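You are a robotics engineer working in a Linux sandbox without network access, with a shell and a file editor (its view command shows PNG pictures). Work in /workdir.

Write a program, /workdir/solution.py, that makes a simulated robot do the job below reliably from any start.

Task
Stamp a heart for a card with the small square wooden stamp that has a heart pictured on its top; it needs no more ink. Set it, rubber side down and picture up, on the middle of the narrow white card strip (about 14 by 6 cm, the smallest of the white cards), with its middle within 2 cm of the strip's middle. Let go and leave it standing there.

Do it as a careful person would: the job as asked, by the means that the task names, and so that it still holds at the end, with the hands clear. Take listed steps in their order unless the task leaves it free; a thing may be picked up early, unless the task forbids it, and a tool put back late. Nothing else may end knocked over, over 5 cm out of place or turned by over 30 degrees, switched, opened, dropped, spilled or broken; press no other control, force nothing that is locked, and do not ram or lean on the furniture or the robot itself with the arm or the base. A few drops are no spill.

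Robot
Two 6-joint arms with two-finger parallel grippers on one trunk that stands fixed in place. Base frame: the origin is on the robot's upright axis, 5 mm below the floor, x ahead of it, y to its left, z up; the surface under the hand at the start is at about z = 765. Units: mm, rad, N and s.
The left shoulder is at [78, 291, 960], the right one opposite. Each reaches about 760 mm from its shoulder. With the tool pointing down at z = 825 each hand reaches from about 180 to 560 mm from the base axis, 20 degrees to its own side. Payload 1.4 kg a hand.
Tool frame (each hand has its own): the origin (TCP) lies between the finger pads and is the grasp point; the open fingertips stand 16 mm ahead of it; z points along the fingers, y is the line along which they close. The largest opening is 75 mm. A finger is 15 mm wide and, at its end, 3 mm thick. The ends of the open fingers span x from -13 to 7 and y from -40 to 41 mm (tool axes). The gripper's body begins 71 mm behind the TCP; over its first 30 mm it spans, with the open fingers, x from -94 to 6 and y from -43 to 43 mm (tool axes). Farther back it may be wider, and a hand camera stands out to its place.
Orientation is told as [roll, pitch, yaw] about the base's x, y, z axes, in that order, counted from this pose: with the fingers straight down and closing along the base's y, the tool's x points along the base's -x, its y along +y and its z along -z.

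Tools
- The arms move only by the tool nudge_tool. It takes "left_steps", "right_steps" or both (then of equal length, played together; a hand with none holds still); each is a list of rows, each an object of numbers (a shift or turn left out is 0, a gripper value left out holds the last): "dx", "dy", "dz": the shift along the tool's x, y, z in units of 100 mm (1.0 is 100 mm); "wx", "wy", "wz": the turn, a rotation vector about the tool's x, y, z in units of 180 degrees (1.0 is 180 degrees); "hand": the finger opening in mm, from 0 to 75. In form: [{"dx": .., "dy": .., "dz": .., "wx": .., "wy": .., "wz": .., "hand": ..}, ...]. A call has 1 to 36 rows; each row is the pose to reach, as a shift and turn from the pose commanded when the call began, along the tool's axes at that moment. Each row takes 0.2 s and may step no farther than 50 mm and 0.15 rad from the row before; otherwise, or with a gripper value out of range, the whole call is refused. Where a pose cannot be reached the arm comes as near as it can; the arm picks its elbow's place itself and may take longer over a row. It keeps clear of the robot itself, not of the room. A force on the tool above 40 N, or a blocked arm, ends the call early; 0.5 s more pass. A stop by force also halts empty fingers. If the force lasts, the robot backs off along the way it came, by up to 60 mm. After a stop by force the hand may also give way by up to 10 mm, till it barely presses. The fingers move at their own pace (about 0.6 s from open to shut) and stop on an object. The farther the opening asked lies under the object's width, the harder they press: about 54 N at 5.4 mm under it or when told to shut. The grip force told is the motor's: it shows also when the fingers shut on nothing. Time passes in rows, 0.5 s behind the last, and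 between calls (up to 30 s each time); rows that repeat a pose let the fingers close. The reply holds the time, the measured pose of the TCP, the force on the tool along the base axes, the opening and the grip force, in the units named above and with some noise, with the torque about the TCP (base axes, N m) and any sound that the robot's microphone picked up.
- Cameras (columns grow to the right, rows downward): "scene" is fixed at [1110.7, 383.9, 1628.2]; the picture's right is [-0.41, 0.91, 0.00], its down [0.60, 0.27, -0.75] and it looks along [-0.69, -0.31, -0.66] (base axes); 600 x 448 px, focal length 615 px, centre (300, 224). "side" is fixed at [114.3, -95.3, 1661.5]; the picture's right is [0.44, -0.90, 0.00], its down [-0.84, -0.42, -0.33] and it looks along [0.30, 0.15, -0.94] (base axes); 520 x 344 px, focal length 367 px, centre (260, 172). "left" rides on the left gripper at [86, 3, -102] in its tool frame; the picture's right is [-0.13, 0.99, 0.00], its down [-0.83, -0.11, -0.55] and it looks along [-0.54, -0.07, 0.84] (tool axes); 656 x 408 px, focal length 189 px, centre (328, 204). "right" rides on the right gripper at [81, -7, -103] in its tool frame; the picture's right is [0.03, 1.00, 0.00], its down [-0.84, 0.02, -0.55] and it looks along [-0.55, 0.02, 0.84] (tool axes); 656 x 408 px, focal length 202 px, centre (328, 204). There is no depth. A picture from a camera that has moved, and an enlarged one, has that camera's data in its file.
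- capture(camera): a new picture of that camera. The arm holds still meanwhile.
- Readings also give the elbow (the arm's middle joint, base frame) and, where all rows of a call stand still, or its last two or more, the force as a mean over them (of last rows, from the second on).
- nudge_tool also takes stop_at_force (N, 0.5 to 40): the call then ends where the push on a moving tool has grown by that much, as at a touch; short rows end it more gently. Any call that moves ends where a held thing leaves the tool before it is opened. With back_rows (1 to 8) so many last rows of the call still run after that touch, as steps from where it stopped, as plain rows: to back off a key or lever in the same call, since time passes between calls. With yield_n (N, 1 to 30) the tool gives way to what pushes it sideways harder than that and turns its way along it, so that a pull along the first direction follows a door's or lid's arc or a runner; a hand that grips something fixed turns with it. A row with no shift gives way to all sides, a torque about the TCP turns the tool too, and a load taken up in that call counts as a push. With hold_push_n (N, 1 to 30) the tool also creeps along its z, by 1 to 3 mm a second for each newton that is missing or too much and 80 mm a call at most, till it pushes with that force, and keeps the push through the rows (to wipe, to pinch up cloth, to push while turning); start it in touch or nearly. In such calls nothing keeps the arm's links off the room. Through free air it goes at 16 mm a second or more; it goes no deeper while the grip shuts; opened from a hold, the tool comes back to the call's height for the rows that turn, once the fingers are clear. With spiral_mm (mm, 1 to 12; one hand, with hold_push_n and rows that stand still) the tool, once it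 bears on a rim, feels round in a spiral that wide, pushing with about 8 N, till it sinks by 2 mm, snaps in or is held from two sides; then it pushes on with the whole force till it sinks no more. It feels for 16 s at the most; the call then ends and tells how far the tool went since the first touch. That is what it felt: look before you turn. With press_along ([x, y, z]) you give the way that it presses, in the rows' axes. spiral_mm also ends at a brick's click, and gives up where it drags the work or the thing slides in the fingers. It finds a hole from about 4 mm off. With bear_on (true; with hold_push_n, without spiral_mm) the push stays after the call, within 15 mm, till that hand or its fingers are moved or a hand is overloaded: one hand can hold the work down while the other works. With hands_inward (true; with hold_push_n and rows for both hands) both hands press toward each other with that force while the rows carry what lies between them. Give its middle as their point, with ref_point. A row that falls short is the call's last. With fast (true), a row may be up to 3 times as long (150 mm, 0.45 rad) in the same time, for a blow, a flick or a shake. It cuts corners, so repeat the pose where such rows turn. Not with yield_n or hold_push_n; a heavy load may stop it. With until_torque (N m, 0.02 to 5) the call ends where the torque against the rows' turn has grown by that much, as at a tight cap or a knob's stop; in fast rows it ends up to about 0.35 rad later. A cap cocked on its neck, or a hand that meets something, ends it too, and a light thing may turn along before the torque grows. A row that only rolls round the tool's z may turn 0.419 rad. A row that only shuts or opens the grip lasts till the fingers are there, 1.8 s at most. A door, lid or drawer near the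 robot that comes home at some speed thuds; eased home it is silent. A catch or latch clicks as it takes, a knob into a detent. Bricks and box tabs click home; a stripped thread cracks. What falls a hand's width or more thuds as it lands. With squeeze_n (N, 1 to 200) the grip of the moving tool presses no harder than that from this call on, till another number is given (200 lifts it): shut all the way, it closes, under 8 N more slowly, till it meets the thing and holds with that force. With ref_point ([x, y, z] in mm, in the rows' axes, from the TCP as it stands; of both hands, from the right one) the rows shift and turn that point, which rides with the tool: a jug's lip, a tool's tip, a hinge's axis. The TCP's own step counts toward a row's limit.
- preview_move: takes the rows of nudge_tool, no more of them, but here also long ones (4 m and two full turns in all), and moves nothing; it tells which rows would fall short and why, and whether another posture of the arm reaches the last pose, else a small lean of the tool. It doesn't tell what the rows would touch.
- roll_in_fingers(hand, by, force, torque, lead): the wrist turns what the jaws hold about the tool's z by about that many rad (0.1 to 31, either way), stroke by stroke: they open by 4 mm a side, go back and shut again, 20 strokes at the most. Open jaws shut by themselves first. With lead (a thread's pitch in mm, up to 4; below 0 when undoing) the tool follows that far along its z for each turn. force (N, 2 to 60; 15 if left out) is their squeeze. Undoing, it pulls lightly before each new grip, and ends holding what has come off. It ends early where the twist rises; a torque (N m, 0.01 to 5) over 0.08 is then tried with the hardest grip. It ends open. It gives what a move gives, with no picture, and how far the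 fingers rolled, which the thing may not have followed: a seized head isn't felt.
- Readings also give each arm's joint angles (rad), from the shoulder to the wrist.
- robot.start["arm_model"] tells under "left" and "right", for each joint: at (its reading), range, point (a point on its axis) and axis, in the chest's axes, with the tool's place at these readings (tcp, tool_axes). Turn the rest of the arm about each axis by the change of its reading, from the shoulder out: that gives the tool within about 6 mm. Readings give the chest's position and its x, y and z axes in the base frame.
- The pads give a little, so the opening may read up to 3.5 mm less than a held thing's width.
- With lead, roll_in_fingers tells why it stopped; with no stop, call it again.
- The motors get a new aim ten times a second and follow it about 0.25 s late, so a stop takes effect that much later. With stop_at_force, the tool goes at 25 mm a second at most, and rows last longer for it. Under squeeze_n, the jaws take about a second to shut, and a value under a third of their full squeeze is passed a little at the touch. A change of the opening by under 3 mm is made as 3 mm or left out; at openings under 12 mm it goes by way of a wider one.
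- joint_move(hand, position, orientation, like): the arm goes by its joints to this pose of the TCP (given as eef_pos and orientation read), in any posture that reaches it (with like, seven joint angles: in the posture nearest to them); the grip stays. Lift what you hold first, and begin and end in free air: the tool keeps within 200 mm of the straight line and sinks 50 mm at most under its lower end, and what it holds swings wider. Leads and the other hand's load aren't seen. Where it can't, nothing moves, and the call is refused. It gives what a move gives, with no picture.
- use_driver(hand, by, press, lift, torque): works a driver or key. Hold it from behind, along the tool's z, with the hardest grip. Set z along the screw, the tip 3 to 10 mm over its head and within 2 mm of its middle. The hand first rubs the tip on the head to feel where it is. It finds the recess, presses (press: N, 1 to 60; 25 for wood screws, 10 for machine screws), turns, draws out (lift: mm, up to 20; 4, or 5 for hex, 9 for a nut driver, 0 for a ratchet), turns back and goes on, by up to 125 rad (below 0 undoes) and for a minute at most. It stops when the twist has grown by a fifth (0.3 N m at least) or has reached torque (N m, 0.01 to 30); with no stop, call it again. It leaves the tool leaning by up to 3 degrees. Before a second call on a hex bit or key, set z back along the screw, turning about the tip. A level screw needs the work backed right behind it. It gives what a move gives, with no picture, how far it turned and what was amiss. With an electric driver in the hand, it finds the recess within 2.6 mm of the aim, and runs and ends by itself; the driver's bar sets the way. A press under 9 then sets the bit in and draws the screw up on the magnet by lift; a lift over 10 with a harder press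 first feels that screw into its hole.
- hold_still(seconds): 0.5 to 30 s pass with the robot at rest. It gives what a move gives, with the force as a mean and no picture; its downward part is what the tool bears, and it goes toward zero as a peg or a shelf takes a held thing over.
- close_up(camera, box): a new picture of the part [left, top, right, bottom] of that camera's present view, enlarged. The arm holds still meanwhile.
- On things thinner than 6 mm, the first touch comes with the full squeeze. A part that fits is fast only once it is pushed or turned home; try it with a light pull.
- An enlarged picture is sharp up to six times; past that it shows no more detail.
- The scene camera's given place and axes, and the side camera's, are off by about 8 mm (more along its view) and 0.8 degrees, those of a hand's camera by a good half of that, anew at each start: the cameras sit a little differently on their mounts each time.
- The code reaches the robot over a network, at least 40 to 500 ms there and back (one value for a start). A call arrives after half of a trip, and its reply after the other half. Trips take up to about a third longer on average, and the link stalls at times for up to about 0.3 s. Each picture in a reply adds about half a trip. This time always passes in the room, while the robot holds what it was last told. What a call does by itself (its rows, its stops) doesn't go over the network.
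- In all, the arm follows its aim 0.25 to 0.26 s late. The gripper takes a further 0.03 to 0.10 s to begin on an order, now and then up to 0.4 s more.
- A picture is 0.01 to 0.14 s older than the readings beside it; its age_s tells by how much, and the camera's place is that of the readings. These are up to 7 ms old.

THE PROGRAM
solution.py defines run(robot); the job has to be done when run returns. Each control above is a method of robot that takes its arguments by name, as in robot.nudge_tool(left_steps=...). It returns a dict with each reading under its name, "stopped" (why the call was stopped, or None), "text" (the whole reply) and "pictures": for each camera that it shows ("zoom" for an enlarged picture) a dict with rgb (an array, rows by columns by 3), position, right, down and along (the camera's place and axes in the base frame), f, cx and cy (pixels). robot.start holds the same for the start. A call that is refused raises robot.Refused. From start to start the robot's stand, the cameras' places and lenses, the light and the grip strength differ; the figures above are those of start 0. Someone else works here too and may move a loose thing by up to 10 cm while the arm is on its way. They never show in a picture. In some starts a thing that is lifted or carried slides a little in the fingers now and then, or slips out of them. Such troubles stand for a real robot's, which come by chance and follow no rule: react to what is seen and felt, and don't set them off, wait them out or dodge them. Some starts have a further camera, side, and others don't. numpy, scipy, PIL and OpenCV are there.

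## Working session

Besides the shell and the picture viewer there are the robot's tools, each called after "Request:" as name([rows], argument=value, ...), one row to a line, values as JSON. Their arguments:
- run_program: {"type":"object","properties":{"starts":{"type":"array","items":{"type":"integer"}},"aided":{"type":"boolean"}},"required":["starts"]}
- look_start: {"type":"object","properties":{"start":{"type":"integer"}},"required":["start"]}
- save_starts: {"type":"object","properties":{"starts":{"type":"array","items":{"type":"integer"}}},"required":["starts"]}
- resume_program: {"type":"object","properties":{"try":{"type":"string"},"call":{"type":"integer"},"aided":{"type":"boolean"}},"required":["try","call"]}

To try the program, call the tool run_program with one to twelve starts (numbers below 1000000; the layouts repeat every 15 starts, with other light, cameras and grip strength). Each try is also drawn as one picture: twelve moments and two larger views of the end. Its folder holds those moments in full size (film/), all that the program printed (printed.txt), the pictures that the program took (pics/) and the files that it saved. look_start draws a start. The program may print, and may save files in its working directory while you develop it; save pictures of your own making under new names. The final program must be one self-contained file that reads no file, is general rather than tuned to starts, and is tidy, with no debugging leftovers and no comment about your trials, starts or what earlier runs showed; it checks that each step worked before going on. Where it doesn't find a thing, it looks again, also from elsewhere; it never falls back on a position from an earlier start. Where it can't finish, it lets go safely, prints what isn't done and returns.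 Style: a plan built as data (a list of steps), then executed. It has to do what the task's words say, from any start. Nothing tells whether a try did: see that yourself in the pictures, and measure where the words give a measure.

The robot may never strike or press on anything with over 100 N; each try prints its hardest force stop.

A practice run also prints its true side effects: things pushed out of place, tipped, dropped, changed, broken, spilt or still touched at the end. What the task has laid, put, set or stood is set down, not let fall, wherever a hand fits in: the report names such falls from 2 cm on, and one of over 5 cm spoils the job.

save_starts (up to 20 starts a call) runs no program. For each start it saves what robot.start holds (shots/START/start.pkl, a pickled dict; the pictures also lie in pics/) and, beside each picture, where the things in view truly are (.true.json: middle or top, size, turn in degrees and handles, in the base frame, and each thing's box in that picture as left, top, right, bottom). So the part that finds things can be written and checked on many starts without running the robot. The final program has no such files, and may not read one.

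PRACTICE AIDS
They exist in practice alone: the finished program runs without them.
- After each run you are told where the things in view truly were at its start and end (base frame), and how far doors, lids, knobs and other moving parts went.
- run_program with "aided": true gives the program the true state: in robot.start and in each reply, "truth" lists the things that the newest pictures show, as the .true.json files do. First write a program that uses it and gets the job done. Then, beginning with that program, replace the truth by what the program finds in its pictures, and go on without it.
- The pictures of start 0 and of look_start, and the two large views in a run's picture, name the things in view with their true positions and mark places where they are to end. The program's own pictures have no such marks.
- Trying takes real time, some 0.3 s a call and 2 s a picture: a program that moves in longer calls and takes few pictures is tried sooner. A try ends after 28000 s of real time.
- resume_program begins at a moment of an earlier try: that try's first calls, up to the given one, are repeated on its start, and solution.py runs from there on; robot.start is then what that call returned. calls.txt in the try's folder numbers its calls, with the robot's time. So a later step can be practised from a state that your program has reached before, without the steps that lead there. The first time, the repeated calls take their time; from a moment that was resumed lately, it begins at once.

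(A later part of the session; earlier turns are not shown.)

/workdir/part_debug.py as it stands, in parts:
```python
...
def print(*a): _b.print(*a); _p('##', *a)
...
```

Request:
run_program(starts=[45005,45009,45013,45007,45002,45011])

```text
start 45005: the program ran to its end; ended at 51 s after 53 calls; force stops 0; side effects: none; picture: runs/017_start45005/film.png
truly, at the start (base frame, mm): wooden heart stamp middle [365.0, 20.0, 783.0], turned -91.0 degrees; white card strip middle [640.0, 129.0, 758.0], its own corners [[615.0, 200.0, 759.0], [609.0, 61.0, 758.0], [666.0, 58.0, 759.0], [672.0, 198.0, 759.0]], 100% lying open; black ink pad middle [365.0, 20.0, 762.0], turned -91.0 degrees; long acrylic block middle [530.0, -271.0, 765.0], turned -41.0 degrees; poppy field cling stamp middle [530.0, -272.0, 755.0], turned 139.0 degrees; grid paper middle [624.0, 132.0, 756.0], its own corners [[489.0, 351.0, 756.0], [479.0, -81.0, 756.0], [758.0, -87.0, 756.0], [768.0, 344.0, 756.0]], 100% lying open; folded white card base middle [643.0, 156.0, 757.0], its own corners [[593.0, 227.0, 758.0], [590.0, 87.0, 758.0], [589.0, 87.0, 757.0], [593.0, 227.0, 757.0]], 52% lying open; black cutting mat middle [686.0, 126.0, 755.0], turned -91.0 degrees; poppy stamp case lid middle [691.0, 333.0, 770.0], turned to -0.0 degrees (shut 0.0, open 184.0); poppy stamp case middle [691.0, 336.0, 763.0], turned -80.0 degrees; stamp scrub pad middle [529.0, -458.0, 761.0], turned -106.0 degrees; black ink pad lid middle [712.0, -236.0, 760.0], turned -86.0 degrees
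truly, at the end (base frame, mm): wooden heart stamp middle [644.0, 129.0, 770.0], turned -108.0 degrees; white card strip middle [641.0, 129.0, 758.0], its own corners [[616.0, 200.0, 759.0], [609.0, 60.0, 759.0], [666.0, 58.0, 759.0], [673.0, 197.0, 759.0]], 100% lying open; grid paper middle [624.0, 132.0, 756.0], its own corners [[489.0, 350.0, 756.0], [480.0, -81.0, 756.0], [759.0, -87.0, 756.0], [768.0, 344.0, 756.0]], 100% lying open; folded white card base middle [643.0, 156.0, 757.0], its own corners [[593.0, 227.0, 758.0], [590.0, 87.0, 758.0], [590.0, 87.0, 757.0], [593.0, 227.0, 757.0]], 52% lying open; black cutting mat middle [686.0, 126.0, 755.0], turned -91.0 degrees; dragonfly cling stamp middle [637.0, 282.0, 760.0], turned -80.0 degrees; poppy stamp case lid middle [691.0, 333.0, 770.0], turned to -0.0 degrees (shut 0.0, open 184.0); black ink pad middle [365.0, 20.0, 762.0], turned -91.0 degrees; poppy stamp case middle [691.0, 336.0, 763.0], turned -80.0 degrees; stamp cleaner spray trigger middle [471.0, -583.0, 934.0], turned to -0.0 degrees (shut 0.0, open 20.0); long acrylic block middle [530.0, -271.0, 765.0], turned -41.0 degrees; poppy field cling stamp middle [530.0, -272.0, 755.0], turned 139.0 degrees; stamp scrub pad middle [529.0, -458.0, 761.0], turned -106.0 degrees; stamp cleaner spray middle [497.0, -598.0, 866.0], turned -31.0 degrees; plywood gift tag middle [713.0, 506.0, 755.0], turned 10.0 degrees; black ink pad lid middle [712.0, -236.0, 760.0], turned -86.0 degrees
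truly, parts that move: poppy stamp case lid turns from 0 (shut) to 184 (open) degrees: -0 at the start, -0 to -0 on the way, -0 at the end; stamp cleaner spray trigger turns from 0 (shut) to 20 (open) degrees: -0 at the start, -0 to -0 on the way, -0 at the end; plate of the stamping platform turns from 0 (shut) to 108 (open) degrees: -0.2 at the start, -0.2 to -0.2 on the way, -0.2 at the end
The stamp stands 2.2 mm from the middle of the strip.

start 45009: the program ran to its end; ended at 50 s after 55 calls; force stops 0; side effects: none; picture: runs/017_start45009/film.png
truly, at the start (base frame, mm): wooden heart stamp middle [334.0, -82.0, 780.0], turned -96.0 degrees; white card strip middle [617.0, 4.0, 755.0], its own corners [[598.0, 77.0, 756.0], [580.0, -62.0, 755.0], [636.0, -69.0, 756.0], [654.0, 70.0, 756.0]], 100% lying open; black ink pad middle [334.0, -82.0, 759.0], turned -96.0 degrees; grid paper middle [601.0, 8.0, 753.0], its own corners [[485.0, 238.0, 753.0], [439.0, -192.0, 753.0], [717.0, -222.0, 753.0], [763.0, 208.0, 753.0]], 100% lying open; folded white card base middle [622.0, 30.0, 754.0], its own corners [[579.0, 105.0, 755.0], [563.0, -33.0, 755.0], [563.0, -33.0, 754.0], [578.0, 105.0, 754.0]], 52% lying open; poppy stamp case lid middle [685.0, 202.0, 767.0], turned to -0.0 degrees (shut 0.0, open 184.0); poppy stamp case middle [685.0, 206.0, 760.0], turned -85.0 degrees; long acrylic block middle [463.0, -394.0, 762.0], turned -146.0 degrees; poppy field cling stamp middle [463.0, -394.0, 752.0], turned 34.0 degrees; black cutting mat middle [663.0, -3.0, 752.0], turned -96.0 degrees
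truly, at the end (base frame, mm): wooden heart stamp middle [617.0, 9.0, 767.0], turned -26.0 degrees; white card strip middle [617.0, 4.0, 755.0], its own corners [[598.0, 77.0, 756.0], [580.0, -62.0, 756.0], [637.0, -69.0, 756.0], [655.0, 70.0, 756.0]], 100% lying open; grid paper middle [601.0, 8.0, 753.0], its own corners [[485.0, 238.0, 753.0], [439.0, -192.0, 753.0], [717.0, -222.0, 753.0], [763.0, 208.0, 753.0]], 100% lying open; folded white card base middle [622.0, 30.0, 754.0], its own corners [[578.0, 105.0, 755.0], [563.0, -33.0, 755.0], [563.0, -33.0, 754.0], [578.0, 105.0, 754.0]], 52% lying open; black cutting mat middle [663.0, -3.0, 752.0], turned -96.0 degrees; dragonfly cling stamp middle [627.0, 157.0, 757.0], turned -85.0 degrees; poppy stamp case lid middle [685.0, 202.0, 767.0], turned to -0.0 degrees (shut 0.0, open 184.0); poppy stamp case middle [685.0, 206.0, 760.0], turned -85.0 degrees; black ink pad middle [334.0, -82.0, 759.0], turned -96.0 degrees; long acrylic block middle [463.0, -394.0, 762.0], turned -146.0 degrees; poppy field cling stamp middle [463.0, -394.0, 752.0], turned 34.0 degrees; stamp cleaner spray trigger middle [389.0, -691.0, 931.0], turned to -0.0 degrees (shut 0.0, open 20.0); stamp scrub pad middle [444.0, -578.0, 758.0], turned -117.0 degrees; plywood gift tag middle [739.0, 368.0, 752.0], turned -3.0 degrees; stamp cleaner spray middle [414.0, -709.0, 863.0], turned -36.0 degrees; wooden star stamp middle [958.0, -7.0, 762.0], turned -148.0 degrees
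truly, parts that move: poppy stamp case lid turns from 0 (shut) to 184 (open) degrees: -0 at the start, -0 to -0 on the way, -0 at the end; stamp cleaner spray trigger turns from 0 (shut) to 20 (open) degrees: -0 at the start, -0 to -0 on the way, -0 at the end
The stamp stands 6.5 mm from the middle of the strip.

start 45013: the program ran to its end; ended at 50 s after 55 calls; force stops 0; side effects: none; picture: runs/017_start45013/film.png
truly, at the start (base frame, mm): wooden heart stamp middle [355.0, -6.0, 798.0], turned -95.0 degrees; white card strip middle [636.0, 86.0, 774.0], its own corners [[615.0, 158.0, 775.0], [601.0, 19.0, 774.0], [657.0, 13.0, 775.0], [672.0, 152.0, 775.0]], 100% lying open; black ink pad middle [355.0, -6.0, 778.0], turned -95.0 degrees; grid paper middle [620.0, 90.0, 772.0], its own corners [[500.0, 317.0, 772.0], [463.0, -113.0, 772.0], [741.0, -138.0, 772.0], [778.0, 293.0, 772.0]], 100% lying open; folded white card base middle [641.0, 112.0, 773.0], its own corners [[596.0, 186.0, 774.0], [583.0, 47.0, 774.0], [583.0, 47.0, 773.0], [596.0, 186.0, 773.0]], 52% lying open; long acrylic block middle [496.0, -304.0, 781.0], turned -89.0 degrees; poppy field cling stamp middle [496.0, -304.0, 771.0], turned 91.0 degrees; dragonfly cling stamp middle [643.0, 239.0, 776.0], turned -84.0 degrees; black cutting mat middle [682.0, 80.0, 771.0], turned -95.0 degrees
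truly, at the end (base frame, mm): wooden heart stamp middle [638.0, 83.0, 785.0], turned -108.0 degrees; white card strip middle [636.0, 86.0, 774.0], its own corners [[615.0, 158.0, 775.0], [601.0, 20.0, 774.0], [657.0, 13.0, 775.0], [672.0, 152.0, 775.0]], 100% lying open; grid paper middle [620.0, 90.0, 772.0], its own corners [[500.0, 317.0, 772.0], [463.0, -113.0, 772.0], [741.0, -138.0, 772.0], [778.0, 293.0, 772.0]], 100% lying open; folded white card base middle [641.0, 112.0, 773.0], its own corners [[596.0, 186.0, 774.0], [583.0, 47.0, 774.0], [583.0, 47.0, 773.0], [596.0, 186.0, 773.0]], 52% lying open; black cutting mat middle [682.0, 80.0, 771.0], turned -95.0 degrees; dragonfly cling stamp middle [643.0, 239.0, 776.0], turned -84.0 degrees; wheat ear cling stamp middle [636.0, 301.0, 776.0], turned 6.0 degrees; poppy stamp case lid middle [700.0, 286.0, 786.0], turned to -0.0 degrees (shut 0.0, open 184.0); poppy stamp case middle [700.0, 289.0, 779.0], turned -84.0 degrees; black ink pad middle [355.0, -5.0, 778.0], turned -95.0 degrees; stamp cleaner spray trigger middle [423.0, -614.0, 949.0], turned to -0.0 degrees (shut 0.0, open 20.0); long acrylic block middle [496.0, -304.0, 781.0], turned -89.0 degrees; poppy field cling stamp middle [496.0, -304.0, 771.0], turned 91.0 degrees; stamp scrub pad middle [481.0, -487.0, 777.0], turned -75.0 degrees; stamp cleaner spray middle [448.0, -631.0, 881.0], turned -35.0 degrees; plywood gift tag middle [730.0, 454.0, 771.0], turned -1.0 degrees
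truly, parts that move: poppy stamp case lid turns from 0 (shut) to 184 (open) degrees: -0 at the start, -0 to -0 on the way, -0 at the end; stamp cleaner spray trigger turns from 0 (shut) to 20 (open) degrees: -0 at the start, -0 to -0 on the way, -0 at the end
The stamp stands 3.9 mm from the middle of the strip.

start 45007: the program ran to its end; ended at 50 s after 51 calls; force stops 0; side effects: none; picture: runs/017_start45007/film.png
truly, at the start (base frame, mm): wooden heart stamp middle [300.0, -40.0, 797.0], turned -89.0 degrees; white card strip middle [570.0, 79.0, 773.0], its own corners [[542.0, 149.0, 773.0], [541.0, 10.0, 773.0], [598.0, 9.0, 773.0], [599.0, 149.0, 774.0]], 100% lying open; black ink pad middle [300.0, -40.0, 777.0], turned -89.0 degrees; long acrylic block middle [460.0, -322.0, 779.0], turned -143.0 degrees; poppy field cling stamp middle [459.0, -322.0, 770.0], turned 37.0 degrees; grid paper middle [554.0, 81.0, 771.0], its own corners [[411.0, 295.0, 771.0], [417.0, -136.0, 771.0], [696.0, -133.0, 771.0], [690.0, 299.0, 771.0]], 100% lying open; folded white card base middle [572.0, 106.0, 772.0], its own corners [[520.0, 175.0, 773.0], [521.0, 36.0, 773.0], [521.0, 36.0, 771.0], [520.0, 175.0, 771.0]], 52% lying open; poppy stamp case lid middle [614.0, 285.0, 785.0], turned to -0.0 degrees (shut 0.0, open 184.0); black cutting mat middle [616.0, 78.0, 769.0], turned -89.0 degrees; poppy stamp case middle [613.0, 287.0, 777.0], turned -78.0 degrees; black ink pad lid middle [651.0, -286.0, 774.0], turned -84.0 degrees
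truly, at the end (base frame, mm): wooden heart stamp middle [574.0, 81.0, 784.0], turned 0.0 degrees; white card strip middle [570.0, 79.0, 773.0], its own corners [[542.0, 149.0, 773.0], [541.0, 10.0, 773.0], [598.0, 9.0, 773.0], [599.0, 149.0, 774.0]], 100% lying open; grid paper middle [554.0, 81.0, 771.0], its own corners [[411.0, 295.0, 771.0], [417.0, -136.0, 771.0], [696.0, -133.0, 771.0], [690.0, 299.0, 771.0]], 100% lying open; folded white card base middle [572.0, 106.0, 772.0], its own corners [[520.0, 175.0, 773.0], [521.0, 36.0, 773.0], [521.0, 36.0, 771.0], [520.0, 175.0, 771.0]], 52% lying open; black cutting mat middle [616.0, 78.0, 769.0], turned -89.0 degrees; dragonfly cling stamp middle [562.0, 232.0, 775.0], turned -78.0 degrees; poppy stamp case lid middle [614.0, 285.0, 785.0], turned to -0.0 degrees (shut 0.0, open 184.0); poppy stamp case middle [613.0, 287.0, 777.0], turned -78.0 degrees; black ink pad middle [299.0, -40.0, 777.0], turned -89.0 degrees; long acrylic block middle [460.0, -322.0, 779.0], turned -143.0 degrees; poppy field cling stamp middle [459.0, -322.0, 770.0], turned 37.0 degrees; stamp cleaner spray trigger middle [428.0, -638.0, 948.0], turned to -0.0 degrees (shut 0.0, open 20.0); stamp scrub pad middle [463.0, -522.0, 775.0], turned -93.0 degrees; stamp cleaner spray middle [454.0, -653.0, 880.0], turned -29.0 degrees; plywood gift tag middle [647.0, 455.0, 770.0], turned 4.0 degrees; sponge middle [619.0, -426.0, 784.0]
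truly, parts that move: poppy stamp case lid turns from 0 (shut) to 184 (open) degrees: -0 at the start, -0 to -0 on the way, -0 at the end; stamp cleaner spray trigger turns from 0 (shut) to 20 (open) degrees: -0 at the start, -0 to -0 on the way, -0 at the end
The stamp stands 3.9 mm from the middle of the strip.

start 45002: the program ran to its end; ended at 78 s after 56 calls; force stops 0; side effects: none; picture: runs/017_start45002/film.png
truly, at the start (base frame, mm): wooden heart stamp middle [326.0, -61.0, 797.0], turned -91.0 degrees; white card strip middle [600.0, 50.0, 772.0], its own corners [[574.0, 121.0, 773.0], [569.0, -19.0, 773.0], [626.0, -21.0, 773.0], [631.0, 118.0, 773.0]], 100% lying open; black ink pad middle [326.0, -61.0, 776.0], turned -91.0 degrees; grid paper middle [584.0, 52.0, 771.0], its own corners [[448.0, 271.0, 771.0], [440.0, -161.0, 771.0], [719.0, -166.0, 771.0], [727.0, 266.0, 771.0]], 100% lying open; long acrylic block middle [493.0, -361.0, 779.0], turned -56.0 degrees; folded white card base middle [602.0, 76.0, 771.0], its own corners [[553.0, 147.0, 772.0], [550.0, 8.0, 772.0], [550.0, 8.0, 771.0], [553.0, 147.0, 771.0]], 52% lying open; poppy field cling stamp middle [493.0, -361.0, 769.0], turned 124.0 degrees; black cutting mat middle [646.0, 47.0, 769.0], turned -91.0 degrees; poppy stamp case lid middle [650.0, 254.0, 784.0], turned to -0.0 degrees (shut 0.0, open 184.0); poppy stamp case middle [649.0, 257.0, 777.0], turned -80.0 degrees
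truly, at the end (base frame, mm): wooden heart stamp middle [599.0, 51.0, 784.0], turned -2.0 degrees; white card strip middle [600.0, 50.0, 772.0], its own corners [[574.0, 121.0, 773.0], [569.0, -19.0, 773.0], [626.0, -21.0, 773.0], [631.0, 118.0, 773.0]], 100% lying open; grid paper middle [584.0, 52.0, 771.0], its own corners [[448.0, 271.0, 771.0], [440.0, -161.0, 771.0], [719.0, -166.0, 771.0], [727.0, 266.0, 771.0]], 100% lying open; folded white card base middle [602.0, 76.0, 771.0], its own corners [[553.0, 147.0, 772.0], [550.0, 8.0, 772.0], [550.0, 8.0, 771.0], [553.0, 147.0, 771.0]], 52% lying open; black cutting mat middle [646.0, 47.0, 769.0], turned -91.0 degrees; dragonfly cling stamp middle [596.0, 203.0, 774.0], turned -80.0 degrees; poppy stamp case lid middle [650.0, 254.0, 784.0], turned to -0.0 degrees (shut 0.0, open 184.0); poppy stamp case middle [649.0, 257.0, 777.0], turned -80.0 degrees; black ink pad middle [325.0, -60.0, 776.0], turned -91.0 degrees; long acrylic block middle [493.0, -361.0, 779.0], turned -56.0 degrees; poppy field cling stamp middle [493.0, -361.0, 769.0], turned 124.0 degrees; stamp cleaner spray trigger middle [435.0, -663.0, 948.0], turned to -0.0 degrees (shut 0.0, open 20.0); stamp scrub pad middle [479.0, -544.0, 775.0], turned -50.0 degrees; plywood gift tag middle [676.0, 418.0, 769.0], turned 3.0 degrees; stamp cleaner spray middle [461.0, -678.0, 880.0], turned -31.0 degrees; wooden star stamp middle [940.0, 84.0, 779.0], turned -131.0 degrees
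truly, parts that move: poppy stamp case lid turns from 0 (shut) to 184 (open) degrees: -0 at the start, -0 to -0 on the way, -0 at the end; plate of the stamping platform turns from 0 (shut) to 108 (open) degrees: -0.2 at the start, -0.2 to -0.2 on the way, -0.2 at the end; stamp cleaner spray trigger turns from 0 (shut) to 20 (open) degrees: -0 at the start, -0 to -0 on the way, -0 at the end
The stamp stands 2.0 mm from the middle of the strip.

start 45011: the program ran to its end; ended at 56 s after 55 calls; force stops 0; side effects: none; picture: runs/017_start45011/film.png
truly, at the start (base frame, mm): wooden heart stamp middle [328.0, -60.0, 792.0], turned -96.0 degrees; white card strip middle [610.0, 29.0, 767.0], its own corners [[590.0, 102.0, 768.0], [573.0, -37.0, 768.0], [630.0, -44.0, 768.0], [647.0, 95.0, 768.0]], 100% lying open; black ink pad middle [328.0, -60.0, 771.0], turned -96.0 degrees; long acrylic block middle [468.0, -373.0, 774.0], turned -121.0 degrees; grid paper middle [594.0, 33.0, 766.0], its own corners [[476.0, 261.0, 766.0], [433.0, -168.0, 766.0], [711.0, -196.0, 766.0], [754.0, 234.0, 766.0]], 100% lying open; poppy field cling stamp middle [467.0, -373.0, 764.0], turned 59.0 degrees; folded white card base middle [614.0, 55.0, 766.0], its own corners [[570.0, 130.0, 767.0], [556.0, -9.0, 767.0], [556.0, -9.0, 766.0], [570.0, 130.0, 766.0]], 52% lying open; black cutting mat middle [655.0, 22.0, 764.0], turned -96.0 degrees; poppy stamp case lid middle [676.0, 228.0, 779.0], turned to -0.0 degrees (shut 0.0, open 184.0); poppy stamp case middle [676.0, 231.0, 772.0], turned -85.0 degrees; black ink pad lid middle [646.0, -339.0, 769.0], turned -104.0 degrees
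truly, at the end (base frame, mm): wooden heart stamp middle [615.0, 29.0, 779.0], turned -24.0 degrees; white card strip middle [610.0, 29.0, 767.0], its own corners [[588.0, 101.0, 768.0], [575.0, -38.0, 768.0], [632.0, -44.0, 768.0], [645.0, 96.0, 768.0]], 100% lying open; grid paper middle [594.0, 33.0, 766.0], its own corners [[476.0, 261.0, 766.0], [433.0, -168.0, 766.0], [711.0, -196.0, 766.0], [754.0, 234.0, 766.0]], 100% lying open; folded white card base middle [614.0, 55.0, 766.0], its own corners [[570.0, 130.0, 767.0], [556.0, -9.0, 767.0], [556.0, -9.0, 766.0], [570.0, 130.0, 766.0]], 52% lying open; black cutting mat middle [655.0, 22.0, 764.0], turned -96.0 degrees; dragonfly cling stamp middle [619.0, 181.0, 769.0], turned -85.0 degrees; poppy stamp case lid middle [676.0, 228.0, 779.0], turned to -0.0 degrees (shut 0.0, open 184.0); poppy stamp case middle [676.0, 231.0, 772.0], turned -85.0 degrees; black ink pad middle [327.0, -59.0, 771.0], turned -96.0 degrees; long acrylic block middle [468.0, -373.0, 774.0], turned -121.0 degrees; poppy field cling stamp middle [467.0, -373.0, 764.0], turned 59.0 degrees; stamp cleaner spray trigger middle [387.0, -668.0, 943.0], turned to -0.0 degrees (shut 0.0, open 20.0); stamp scrub pad middle [442.0, -554.0, 770.0], turned -96.0 degrees; plywood gift tag middle [712.0, 389.0, 764.0], turned -5.0 degrees; stamp cleaner spray middle [412.0, -686.0, 875.0], turned -36.0 degrees; wooden star stamp middle [955.0, 39.0, 774.0], turned -121.0 degrees
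truly, parts that move: poppy stamp case lid turns from 0 (shut) to 184 (open) degrees: -0 at the start, -0 to -0 on the way, -0 at the end; plate of the stamping platform turns from 0 (shut) to 108 (open) degrees: -0.2 at the start, -0.2 to -0.2 on the way, -0.2 at the end; stamp cleaner spray trigger turns from 0 (shut) to 20 (open) degrees: -0 at the start, -0 to -0 on the way, -0 at the end
The stamp stands 4.3 mm from the middle of the strip.
```

```bash
cd /workdir && ls -la solution.py && md5sum solution.py && wc -l solution.py && python -c "import ast;ast.parse(open('solution.py').read());print('ok')"
```

```text
-rw-r--r-- 1 agent agent 48639 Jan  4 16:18 solution.py
91da3e7e7fada73f8b8ae1915683585c  solution.py
972 solution.py
ok
```

Request:
run_program(starts=[45000,45001,45003,45004,45006])

```text
start 45000: the program ran to its end; ended at 54 s after 52 calls; force stops 0; side effects: none; picture: runs/018_start45000/film.png
truly, at the start (base frame, mm): wooden heart stamp middle [316.0, -21.0, 794.0], turned -96.0 degrees; white card strip middle [599.0, 63.0, 770.0], its own corners [[580.0, 136.0, 770.0], [561.0, -2.0, 770.0], [618.0, -10.0, 770.0], [637.0, 128.0, 771.0]], 100% lying open; black ink pad middle [316.0, -21.0, 774.0], turned -96.0 degrees; long acrylic block middle [441.0, -330.0, 776.0], turned -101.0 degrees; poppy field cling stamp middle [440.0, -330.0, 767.0], turned 79.0 degrees; grid paper middle [583.0, 67.0, 768.0], its own corners [[469.0, 298.0, 768.0], [420.0, -131.0, 768.0], [697.0, -163.0, 768.0], [747.0, 266.0, 768.0]], 100% lying open; folded white card base middle [604.0, 89.0, 769.0], its own corners [[562.0, 165.0, 770.0], [545.0, 26.0, 770.0], [545.0, 26.0, 768.0], [561.0, 165.0, 768.0]], 52% lying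 open; black cutting mat middle [645.0, 56.0, 766.0], turned -97.0 degrees; black ink pad lid middle [635.0, -304.0, 771.0], turned -98.0 degrees; poppy stamp case lid middle [669.0, 261.0, 782.0], turned to -0.0 degrees (shut 0.0, open 184.0)
truly, at the end (base frame, mm): wooden heart stamp middle [602.0, 66.0, 781.0], turned -22.0 degrees; white card strip middle [599.0, 63.0, 770.0], its own corners [[580.0, 136.0, 771.0], [561.0, -2.0, 770.0], [618.0, -10.0, 770.0], [637.0, 128.0, 771.0]], 100% lying open; grid paper middle [583.0, 67.0, 768.0], its own corners [[469.0, 298.0, 768.0], [420.0, -131.0, 768.0], [697.0, -163.0, 768.0], [747.0, 266.0, 768.0]], 100% lying open; folded white card base middle [604.0, 89.0, 769.0], its own corners [[562.0, 165.0, 770.0], [545.0, 26.0, 770.0], [545.0, 26.0, 768.0], [561.0, 165.0, 768.0]], 52% lying open; black cutting mat middle [645.0, 56.0, 766.0], turned -97.0 degrees; dragonfly cling stamp middle [610.0, 215.0, 772.0], turned -86.0 degrees; poppy stamp case lid middle [669.0, 261.0, 782.0], turned to -0.0 degrees (shut 0.0, open 184.0); poppy stamp case middle [668.0, 264.0, 775.0], turned -86.0 degrees; black ink pad middle [314.0, -21.0, 774.0], turned -97.0 degrees; long acrylic block middle [441.0, -330.0, 776.0], turned -101.0 degrees; poppy field cling stamp middle [440.0, -330.0, 767.0], turned 79.0 degrees; stamp cleaner spray trigger middle [366.0, -630.0, 945.0], turned to -0.0 degrees (shut 0.0, open 20.0); stamp scrub pad middle [432.0, -523.0, 772.0], turned -54.0 degrees; stamp cleaner spray middle [390.0, -648.0, 877.0], turned -36.0 degrees; plywood gift tag middle [724.0, 426.0, 767.0], turned -3.0 degrees; sponge middle [624.0, -465.0, 781.0]
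truly, parts that move: poppy stamp case lid turns from 0 (shut) to 184 (open) degrees: -0 at the start, -0 to -0 on the way, -0 at the end; stamp cleaner spray trigger turns from 0 (shut) to 20 (open) degrees: -0 at the start, -0 to -0 on the way, -0 at the end
The stamp stands 3.6 mm from the middle of the strip.

start 45001: the program ran to its end; ended at 52 s after 51 calls; force stops 0; side effects: none; picture: runs/018_start45001/film.png
truly, at the start (base frame, mm): wooden heart stamp middle [299.0, 50.0, 798.0], turned -84.0 degrees; white card strip middle [558.0, 194.0, 774.0], its own corners [[524.0, 261.0, 774.0], [535.0, 122.0, 774.0], [592.0, 126.0, 774.0], [580.0, 266.0, 775.0]], 100% lying open; black ink pad middle [299.0, 50.0, 778.0], turned -84.0 degrees; grid paper middle [541.0, 194.0, 772.0], its own corners [[380.0, 394.0, 772.0], [425.0, -35.0, 772.0], [703.0, -6.0, 772.0], [658.0, 423.0, 772.0]], 100% lying open; folded white card base middle [557.0, 220.0, 773.0], its own corners [[499.0, 285.0, 774.0], [513.0, 146.0, 774.0], [513.0, 146.0, 772.0], [499.0, 285.0, 772.0]], 52% lying open; poppy stamp case lid middle [582.0, 402.0, 786.0], turned to -0.0 degrees (shut 0.0, open 184.0); poppy stamp case middle [582.0, 405.0, 779.0], turned -73.0 degrees; black cutting mat middle [604.0, 196.0, 770.0], turned -84.0 degrees; long acrylic block middle [503.0, -227.0, 781.0], turned -134.0 degrees; poppy field cling stamp middle [502.0, -227.0, 771.0], turned 46.0 degrees; plywood gift tag middle [594.0, 583.0, 771.0], turned 25.0 degrees; plate of the stamping platform middle [426.0, 707.0, 784.0], turned to -0.2 degrees (shut 0.0, open 108.0); butterfly cling stamp middle [430.0, 708.0, 779.0], turned 96.0 degrees; stamping platform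 middle [438.0, 708.0, 779.0], turned -84.0 degrees
truly, at the end (base frame, mm): wooden heart stamp middle [561.0, 194.0, 785.0], turned 5.0 degrees; white card strip middle [558.0, 194.0, 774.0], its own corners [[524.0, 261.0, 775.0], [535.0, 122.0, 774.0], [592.0, 126.0, 774.0], [580.0, 266.0, 775.0]], 100% lying open; grid paper middle [541.0, 194.0, 772.0], its own corners [[380.0, 394.0, 772.0], [425.0, -35.0, 772.0], [703.0, -6.0, 772.0], [658.0, 423.0, 772.0]], 100% lying open; folded white card base middle [557.0, 220.0, 773.0], its own corners [[499.0, 285.0, 774.0], [513.0, 146.0, 774.0], [513.0, 146.0, 772.0], [499.0, 285.0, 772.0]], 52% lying open; black cutting mat middle [604.0, 196.0, 770.0], turned -84.0 degrees; dragonfly cling stamp middle [536.0, 345.0, 776.0], turned -73.0 degrees; poppy stamp case lid middle [582.0, 402.0, 786.0], turned to -0.0 degrees (shut 0.0, open 184.0); poppy stamp case middle [582.0, 405.0, 779.0], turned -73.0 degrees; stamp cleaner spray trigger middle [481.0, -534.0, 949.0], turned to -0.0 degrees (shut 0.0, open 20.0); black ink pad middle [299.0, 50.0, 778.0], turned -84.0 degrees; stamp scrub pad middle [524.0, -412.0, 776.0], turned -95.0 degrees; long acrylic block middle [503.0, -227.0, 781.0], turned -134.0 degrees; stamp cleaner spray middle [509.0, -546.0, 881.0], turned -24.0 degrees; poppy field cling stamp middle [502.0, -227.0, 771.0], turned 46.0 degrees; plywood gift tag middle [594.0, 583.0, 771.0], turned 25.0 degrees; wooden fern stamp middle [894.0, 185.0, 780.0], turned -99.0 degrees
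truly, parts that move: poppy stamp case lid turns from 0 (shut) to 184 (open) degrees: -0 at the start, -0 to -0 on the way, -0 at the end; plate of the stamping platform turns from 0 (shut) to 108 (open) degrees: -0.2 at the start, -0.2 to -0.2 on the way, -0.2 at the end; stamp cleaner spray trigger turns from 0 (shut) to 20 (open) degrees: -0 at the start, -0 to -0 on the way, -0 at the end
The stamp stands 2.7 mm from the middle of the strip.

start 45003: the program ran to its end; ended at 58 s after 49 calls; force stops 0; side effects: none; picture: runs/018_start45003/film.png
truly, at the start (base frame, mm): wooden heart stamp middle [319.0, -10.0, 780.0], turned -94.0 degrees; white card strip middle [599.0, 85.0, 756.0], its own corners [[577.0, 157.0, 756.0], [564.0, 18.0, 756.0], [621.0, 12.0, 756.0], [634.0, 151.0, 757.0]], 100% lying open; black ink pad middle [319.0, -10.0, 760.0], turned -94.0 degrees; grid paper middle [583.0, 88.0, 754.0], its own corners [[460.0, 314.0, 754.0], [427.0, -116.0, 754.0], [706.0, -138.0, 754.0], [739.0, 293.0, 754.0]], 100% lying open; folded white card base middle [603.0, 111.0, 755.0], its own corners [[557.0, 185.0, 756.0], [546.0, 46.0, 756.0], [546.0, 46.0, 754.0], [557.0, 185.0, 754.0]], 52% lying open; black cutting mat middle [645.0, 79.0, 752.0], turned -94.0 degrees; poppy stamp case lid middle [661.0, 285.0, 768.0], turned to -0.0 degrees (shut 0.0, open 184.0); poppy stamp case middle [660.0, 288.0, 761.0], turned -83.0 degrees; long acrylic block middle [469.0, -316.0, 763.0], turned -30.0 degrees; poppy field cling stamp middle [469.0, -316.0, 753.0], turned 150.0 degrees
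truly, at the end (base frame, mm): wooden heart stamp middle [601.0, 80.0, 767.0], turned -8.0 degrees; white card strip middle [598.0, 85.0, 756.0], its own corners [[577.0, 158.0, 757.0], [562.0, 19.0, 756.0], [619.0, 13.0, 756.0], [634.0, 151.0, 757.0]], 100% lying open; grid paper middle [582.0, 89.0, 754.0], its own corners [[460.0, 315.0, 754.0], [425.0, -115.0, 754.0], [704.0, -138.0, 754.0], [739.0, 293.0, 754.0]], 100% lying open; folded white card base middle [602.0, 112.0, 755.0], its own corners [[557.0, 186.0, 756.0], [545.0, 46.0, 756.0], [545.0, 46.0, 754.0], [557.0, 186.0, 754.0]], 52% lying open; black cutting mat middle [645.0, 79.0, 752.0], turned -94.0 degrees; dragonfly cling stamp middle [604.0, 238.0, 758.0], turned -84.0 degrees; poppy stamp case lid middle [661.0, 285.0, 768.0], turned to -0.0 degrees (shut 0.0, open 184.0); poppy stamp case middle [660.0, 288.0, 761.0], turned -84.0 degrees; black ink pad middle [319.0, -10.0, 760.0], turned -94.0 degrees; stamp cleaner spray trigger middle [393.0, -617.0, 931.0], turned to -0.0 degrees (shut 0.0, open 20.0); long acrylic block middle [469.0, -316.0, 763.0], turned -30.0 degrees; poppy field cling stamp middle [469.0, -316.0, 753.0], turned 150.0 degrees; stamp scrub pad middle [445.0, -506.0, 758.0], turned -113.0 degrees; stamp cleaner spray middle [418.0, -634.0, 863.0], turned -34.0 degrees; sponge middle [591.0, -399.0, 767.0]; plywood gift tag middle [709.0, 452.0, 753.0], turned -1.0 degrees
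truly, parts that move: poppy stamp case lid turns from 0 (shut) to 184 (open) degrees: -0 at the start, -0 to -0 on the way, -0 at the end; stamp cleaner spray trigger turns from 0 (shut) to 20 (open) degrees: -0 at the start, -0 to -0 on the way, -0 at the end
The stamp stands 4.1 mm from the middle of the strip.

start 45004: the program ran to its end; ended at 52 s after 51 calls; force stops 0; side effects: none; picture: runs/018_start45004/film.png
truly, at the start (base frame, mm): wooden heart stamp middle [343.0, 0.0, 784.0], turned -86.0 degrees; white card strip middle [608.0, 132.0, 760.0], its own corners [[577.0, 201.0, 760.0], [582.0, 61.0, 760.0], [639.0, 64.0, 760.0], [634.0, 203.0, 760.0]], 100% lying open; black ink pad middle [343.0, 0.0, 764.0], turned -86.0 degrees; long acrylic block middle [529.0, -285.0, 766.0], turned -121.0 degrees; poppy field cling stamp middle [528.0, -285.0, 756.0], turned 59.0 degrees; grid paper middle [591.0, 134.0, 758.0], its own corners [[439.0, 341.0, 758.0], [465.0, -90.0, 758.0], [744.0, -74.0, 758.0], [718.0, 357.0, 758.0]], 100% lying open; folded white card base middle [608.0, 159.0, 759.0], its own corners [[553.0, 226.0, 759.0], [561.0, 86.0, 759.0], [561.0, 86.0, 758.0], [553.0, 226.0, 758.0]], 52% lying open; dragonfly cling stamp middle [592.0, 284.0, 761.0], turned -76.0 degrees; black cutting mat middle [654.0, 133.0, 756.0], turned -87.0 degrees; poppy stamp case lid middle [642.0, 339.0, 772.0], turned to -0.0 degrees (shut 0.0, open 184.0); black ink pad lid middle [710.0, -226.0, 761.0], turned -99.0 degrees
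truly, at the end (base frame, mm): wooden heart stamp middle [610.0, 133.0, 771.0], turned 2.0 degrees; white card strip middle [608.0, 132.0, 760.0], its own corners [[577.0, 201.0, 760.0], [582.0, 61.0, 760.0], [639.0, 64.0, 760.0], [634.0, 203.0, 761.0]], 100% lying open; grid paper middle [591.0, 134.0, 758.0], its own corners [[439.0, 341.0, 758.0], [465.0, -90.0, 758.0], [744.0, -74.0, 758.0], [718.0, 357.0, 758.0]], 100% lying open; folded white card base middle [608.0, 159.0, 759.0], its own corners [[553.0, 226.0, 759.0], [561.0, 86.0, 759.0], [561.0, 86.0, 758.0], [553.0, 226.0, 758.0]], 52% lying open; black cutting mat middle [654.0, 133.0, 756.0], turned -87.0 degrees; dragonfly cling stamp middle [592.0, 284.0, 761.0], turned -76.0 degrees; poppy stamp case lid middle [642.0, 339.0, 772.0], turned to -0.0 degrees (shut 0.0, open 184.0); poppy stamp case middle [641.0, 342.0, 764.0], turned -76.0 degrees; black ink pad middle [343.0, 1.0, 764.0], turned -86.0 degrees; stamp cleaner spray trigger middle [499.0, -591.0, 935.0], turned to -0.0 degrees (shut 0.0, open 20.0); long acrylic block middle [529.0, -285.0, 766.0], turned -121.0 degrees; poppy field cling stamp middle [528.0, -285.0, 756.0], turned 59.0 degrees; stamp scrub pad middle [537.0, -482.0, 762.0], turned -33.0 degrees; stamp cleaner spray middle [526.0, -605.0, 867.0], turned -26.0 degrees; plywood gift tag middle [667.0, 511.0, 757.0], turned 7.0 degrees; wooden star stamp middle [950.0, 176.0, 766.0], turned -61.0 degrees
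truly, parts that move: poppy stamp case lid turns from 0 (shut) to 184 (open) degrees: -0 at the start, -0 to -0 on the way, -0 at the end; stamp cleaner spray trigger turns from 0 (shut) to 20 (open) degrees: -0 at the start, -0 to -0 on the way, -0 at the end
The stamp stands 3.2 mm from the middle of the strip.

start 45006: the program ran to its end; ended at 55 s after 51 calls; force stops 0; side effects: none; picture: runs/018_start45006/film.png
truly, at the start (base frame, mm): wooden heart stamp middle [285.0, 14.0, 797.0], turned -86.0 degrees; white card strip middle [550.0, 146.0, 773.0], its own corners [[519.0, 214.0, 773.0], [524.0, 75.0, 773.0], [581.0, 77.0, 773.0], [576.0, 217.0, 774.0]], 100% lying open; black ink pad middle [285.0, 14.0, 777.0], turned -86.0 degrees; long acrylic block middle [481.0, -264.0, 780.0], turned -72.0 degrees; poppy field cling stamp middle [481.0, -265.0, 770.0], turned 108.0 degrees; grid paper middle [533.0, 147.0, 771.0], its own corners [[381.0, 354.0, 771.0], [407.0, -77.0, 771.0], [686.0, -60.0, 771.0], [660.0, 371.0, 771.0]], 100% lying open; folded white card base middle [550.0, 172.0, 772.0], its own corners [[495.0, 239.0, 773.0], [503.0, 100.0, 773.0], [503.0, 100.0, 771.0], [495.0, 239.0, 771.0]], 52% lying open; poppy stamp case lid middle [584.0, 353.0, 785.0], turned to -0.0 degrees (shut 0.0, open 184.0); poppy stamp case middle [583.0, 356.0, 778.0], turned -76.0 degrees; black cutting mat middle [596.0, 146.0, 769.0], turned -87.0 degrees; black ink pad lid middle [662.0, -218.0, 774.0], turned -83.0 degrees; stamp scrub pad middle [472.0, -446.0, 775.0], turned -80.0 degrees; plywood gift tag middle [578.0, 521.0, 770.0], turned 4.0 degrees
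truly, at the end (base frame, mm): wooden heart stamp middle [554.0, 147.0, 784.0], turned 3.0 degrees; white card strip middle [550.0, 146.0, 773.0], its own corners [[519.0, 214.0, 774.0], [524.0, 75.0, 773.0], [581.0, 77.0, 773.0], [576.0, 217.0, 774.0]], 100% lying open; grid paper middle [533.0, 147.0, 771.0], its own corners [[381.0, 354.0, 771.0], [407.0, -77.0, 771.0], [686.0, -60.0, 771.0], [660.0, 371.0, 771.0]], 100% lying open; folded white card base middle [550.0, 172.0, 772.0], its own corners [[495.0, 239.0, 773.0], [503.0, 100.0, 773.0], [503.0, 100.0, 771.0], [495.0, 239.0, 771.0]], 52% lying open; black cutting mat middle [596.0, 146.0, 769.0], turned -87.0 degrees; dragonfly cling stamp middle [534.0, 298.0, 775.0], turned -76.0 degrees; poppy stamp case lid middle [584.0, 353.0, 785.0], turned to -0.0 degrees (shut 0.0, open 184.0); poppy stamp case middle [583.0, 356.0, 778.0], turned -76.0 degrees; stamp cleaner spray trigger middle [441.0, -577.0, 948.0], turned to -0.0 degrees (shut 0.0, open 20.0); black ink pad middle [285.0, 14.0, 777.0], turned -87.0 degrees; stamp scrub pad middle [472.0, -446.0, 775.0], turned -80.0 degrees; long acrylic block middle [481.0, -264.0, 780.0], turned -72.0 degrees; poppy field cling stamp middle [481.0, -265.0, 770.0], turned 108.0 degrees; stamp cleaner spray middle [468.0, -591.0, 880.0], turned -26.0 degrees; plywood gift tag middle [578.0, 521.0, 770.0], turned 4.0 degrees; wooden star stamp middle [887.0, 199.0, 779.0], turned -165.0 degrees
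truly, parts that move: poppy stamp case lid turns from 0 (shut) to 184 (open) degrees: -0 at the start, -0 to -0 on the way, -0 at the end; stamp cleaner spray trigger turns from 0 (shut) to 20 (open) degrees: -0 at the start, -0 to -0 on the way, -0 at the end
The stamp stands 4.3 mm from the middle of the strip.
```

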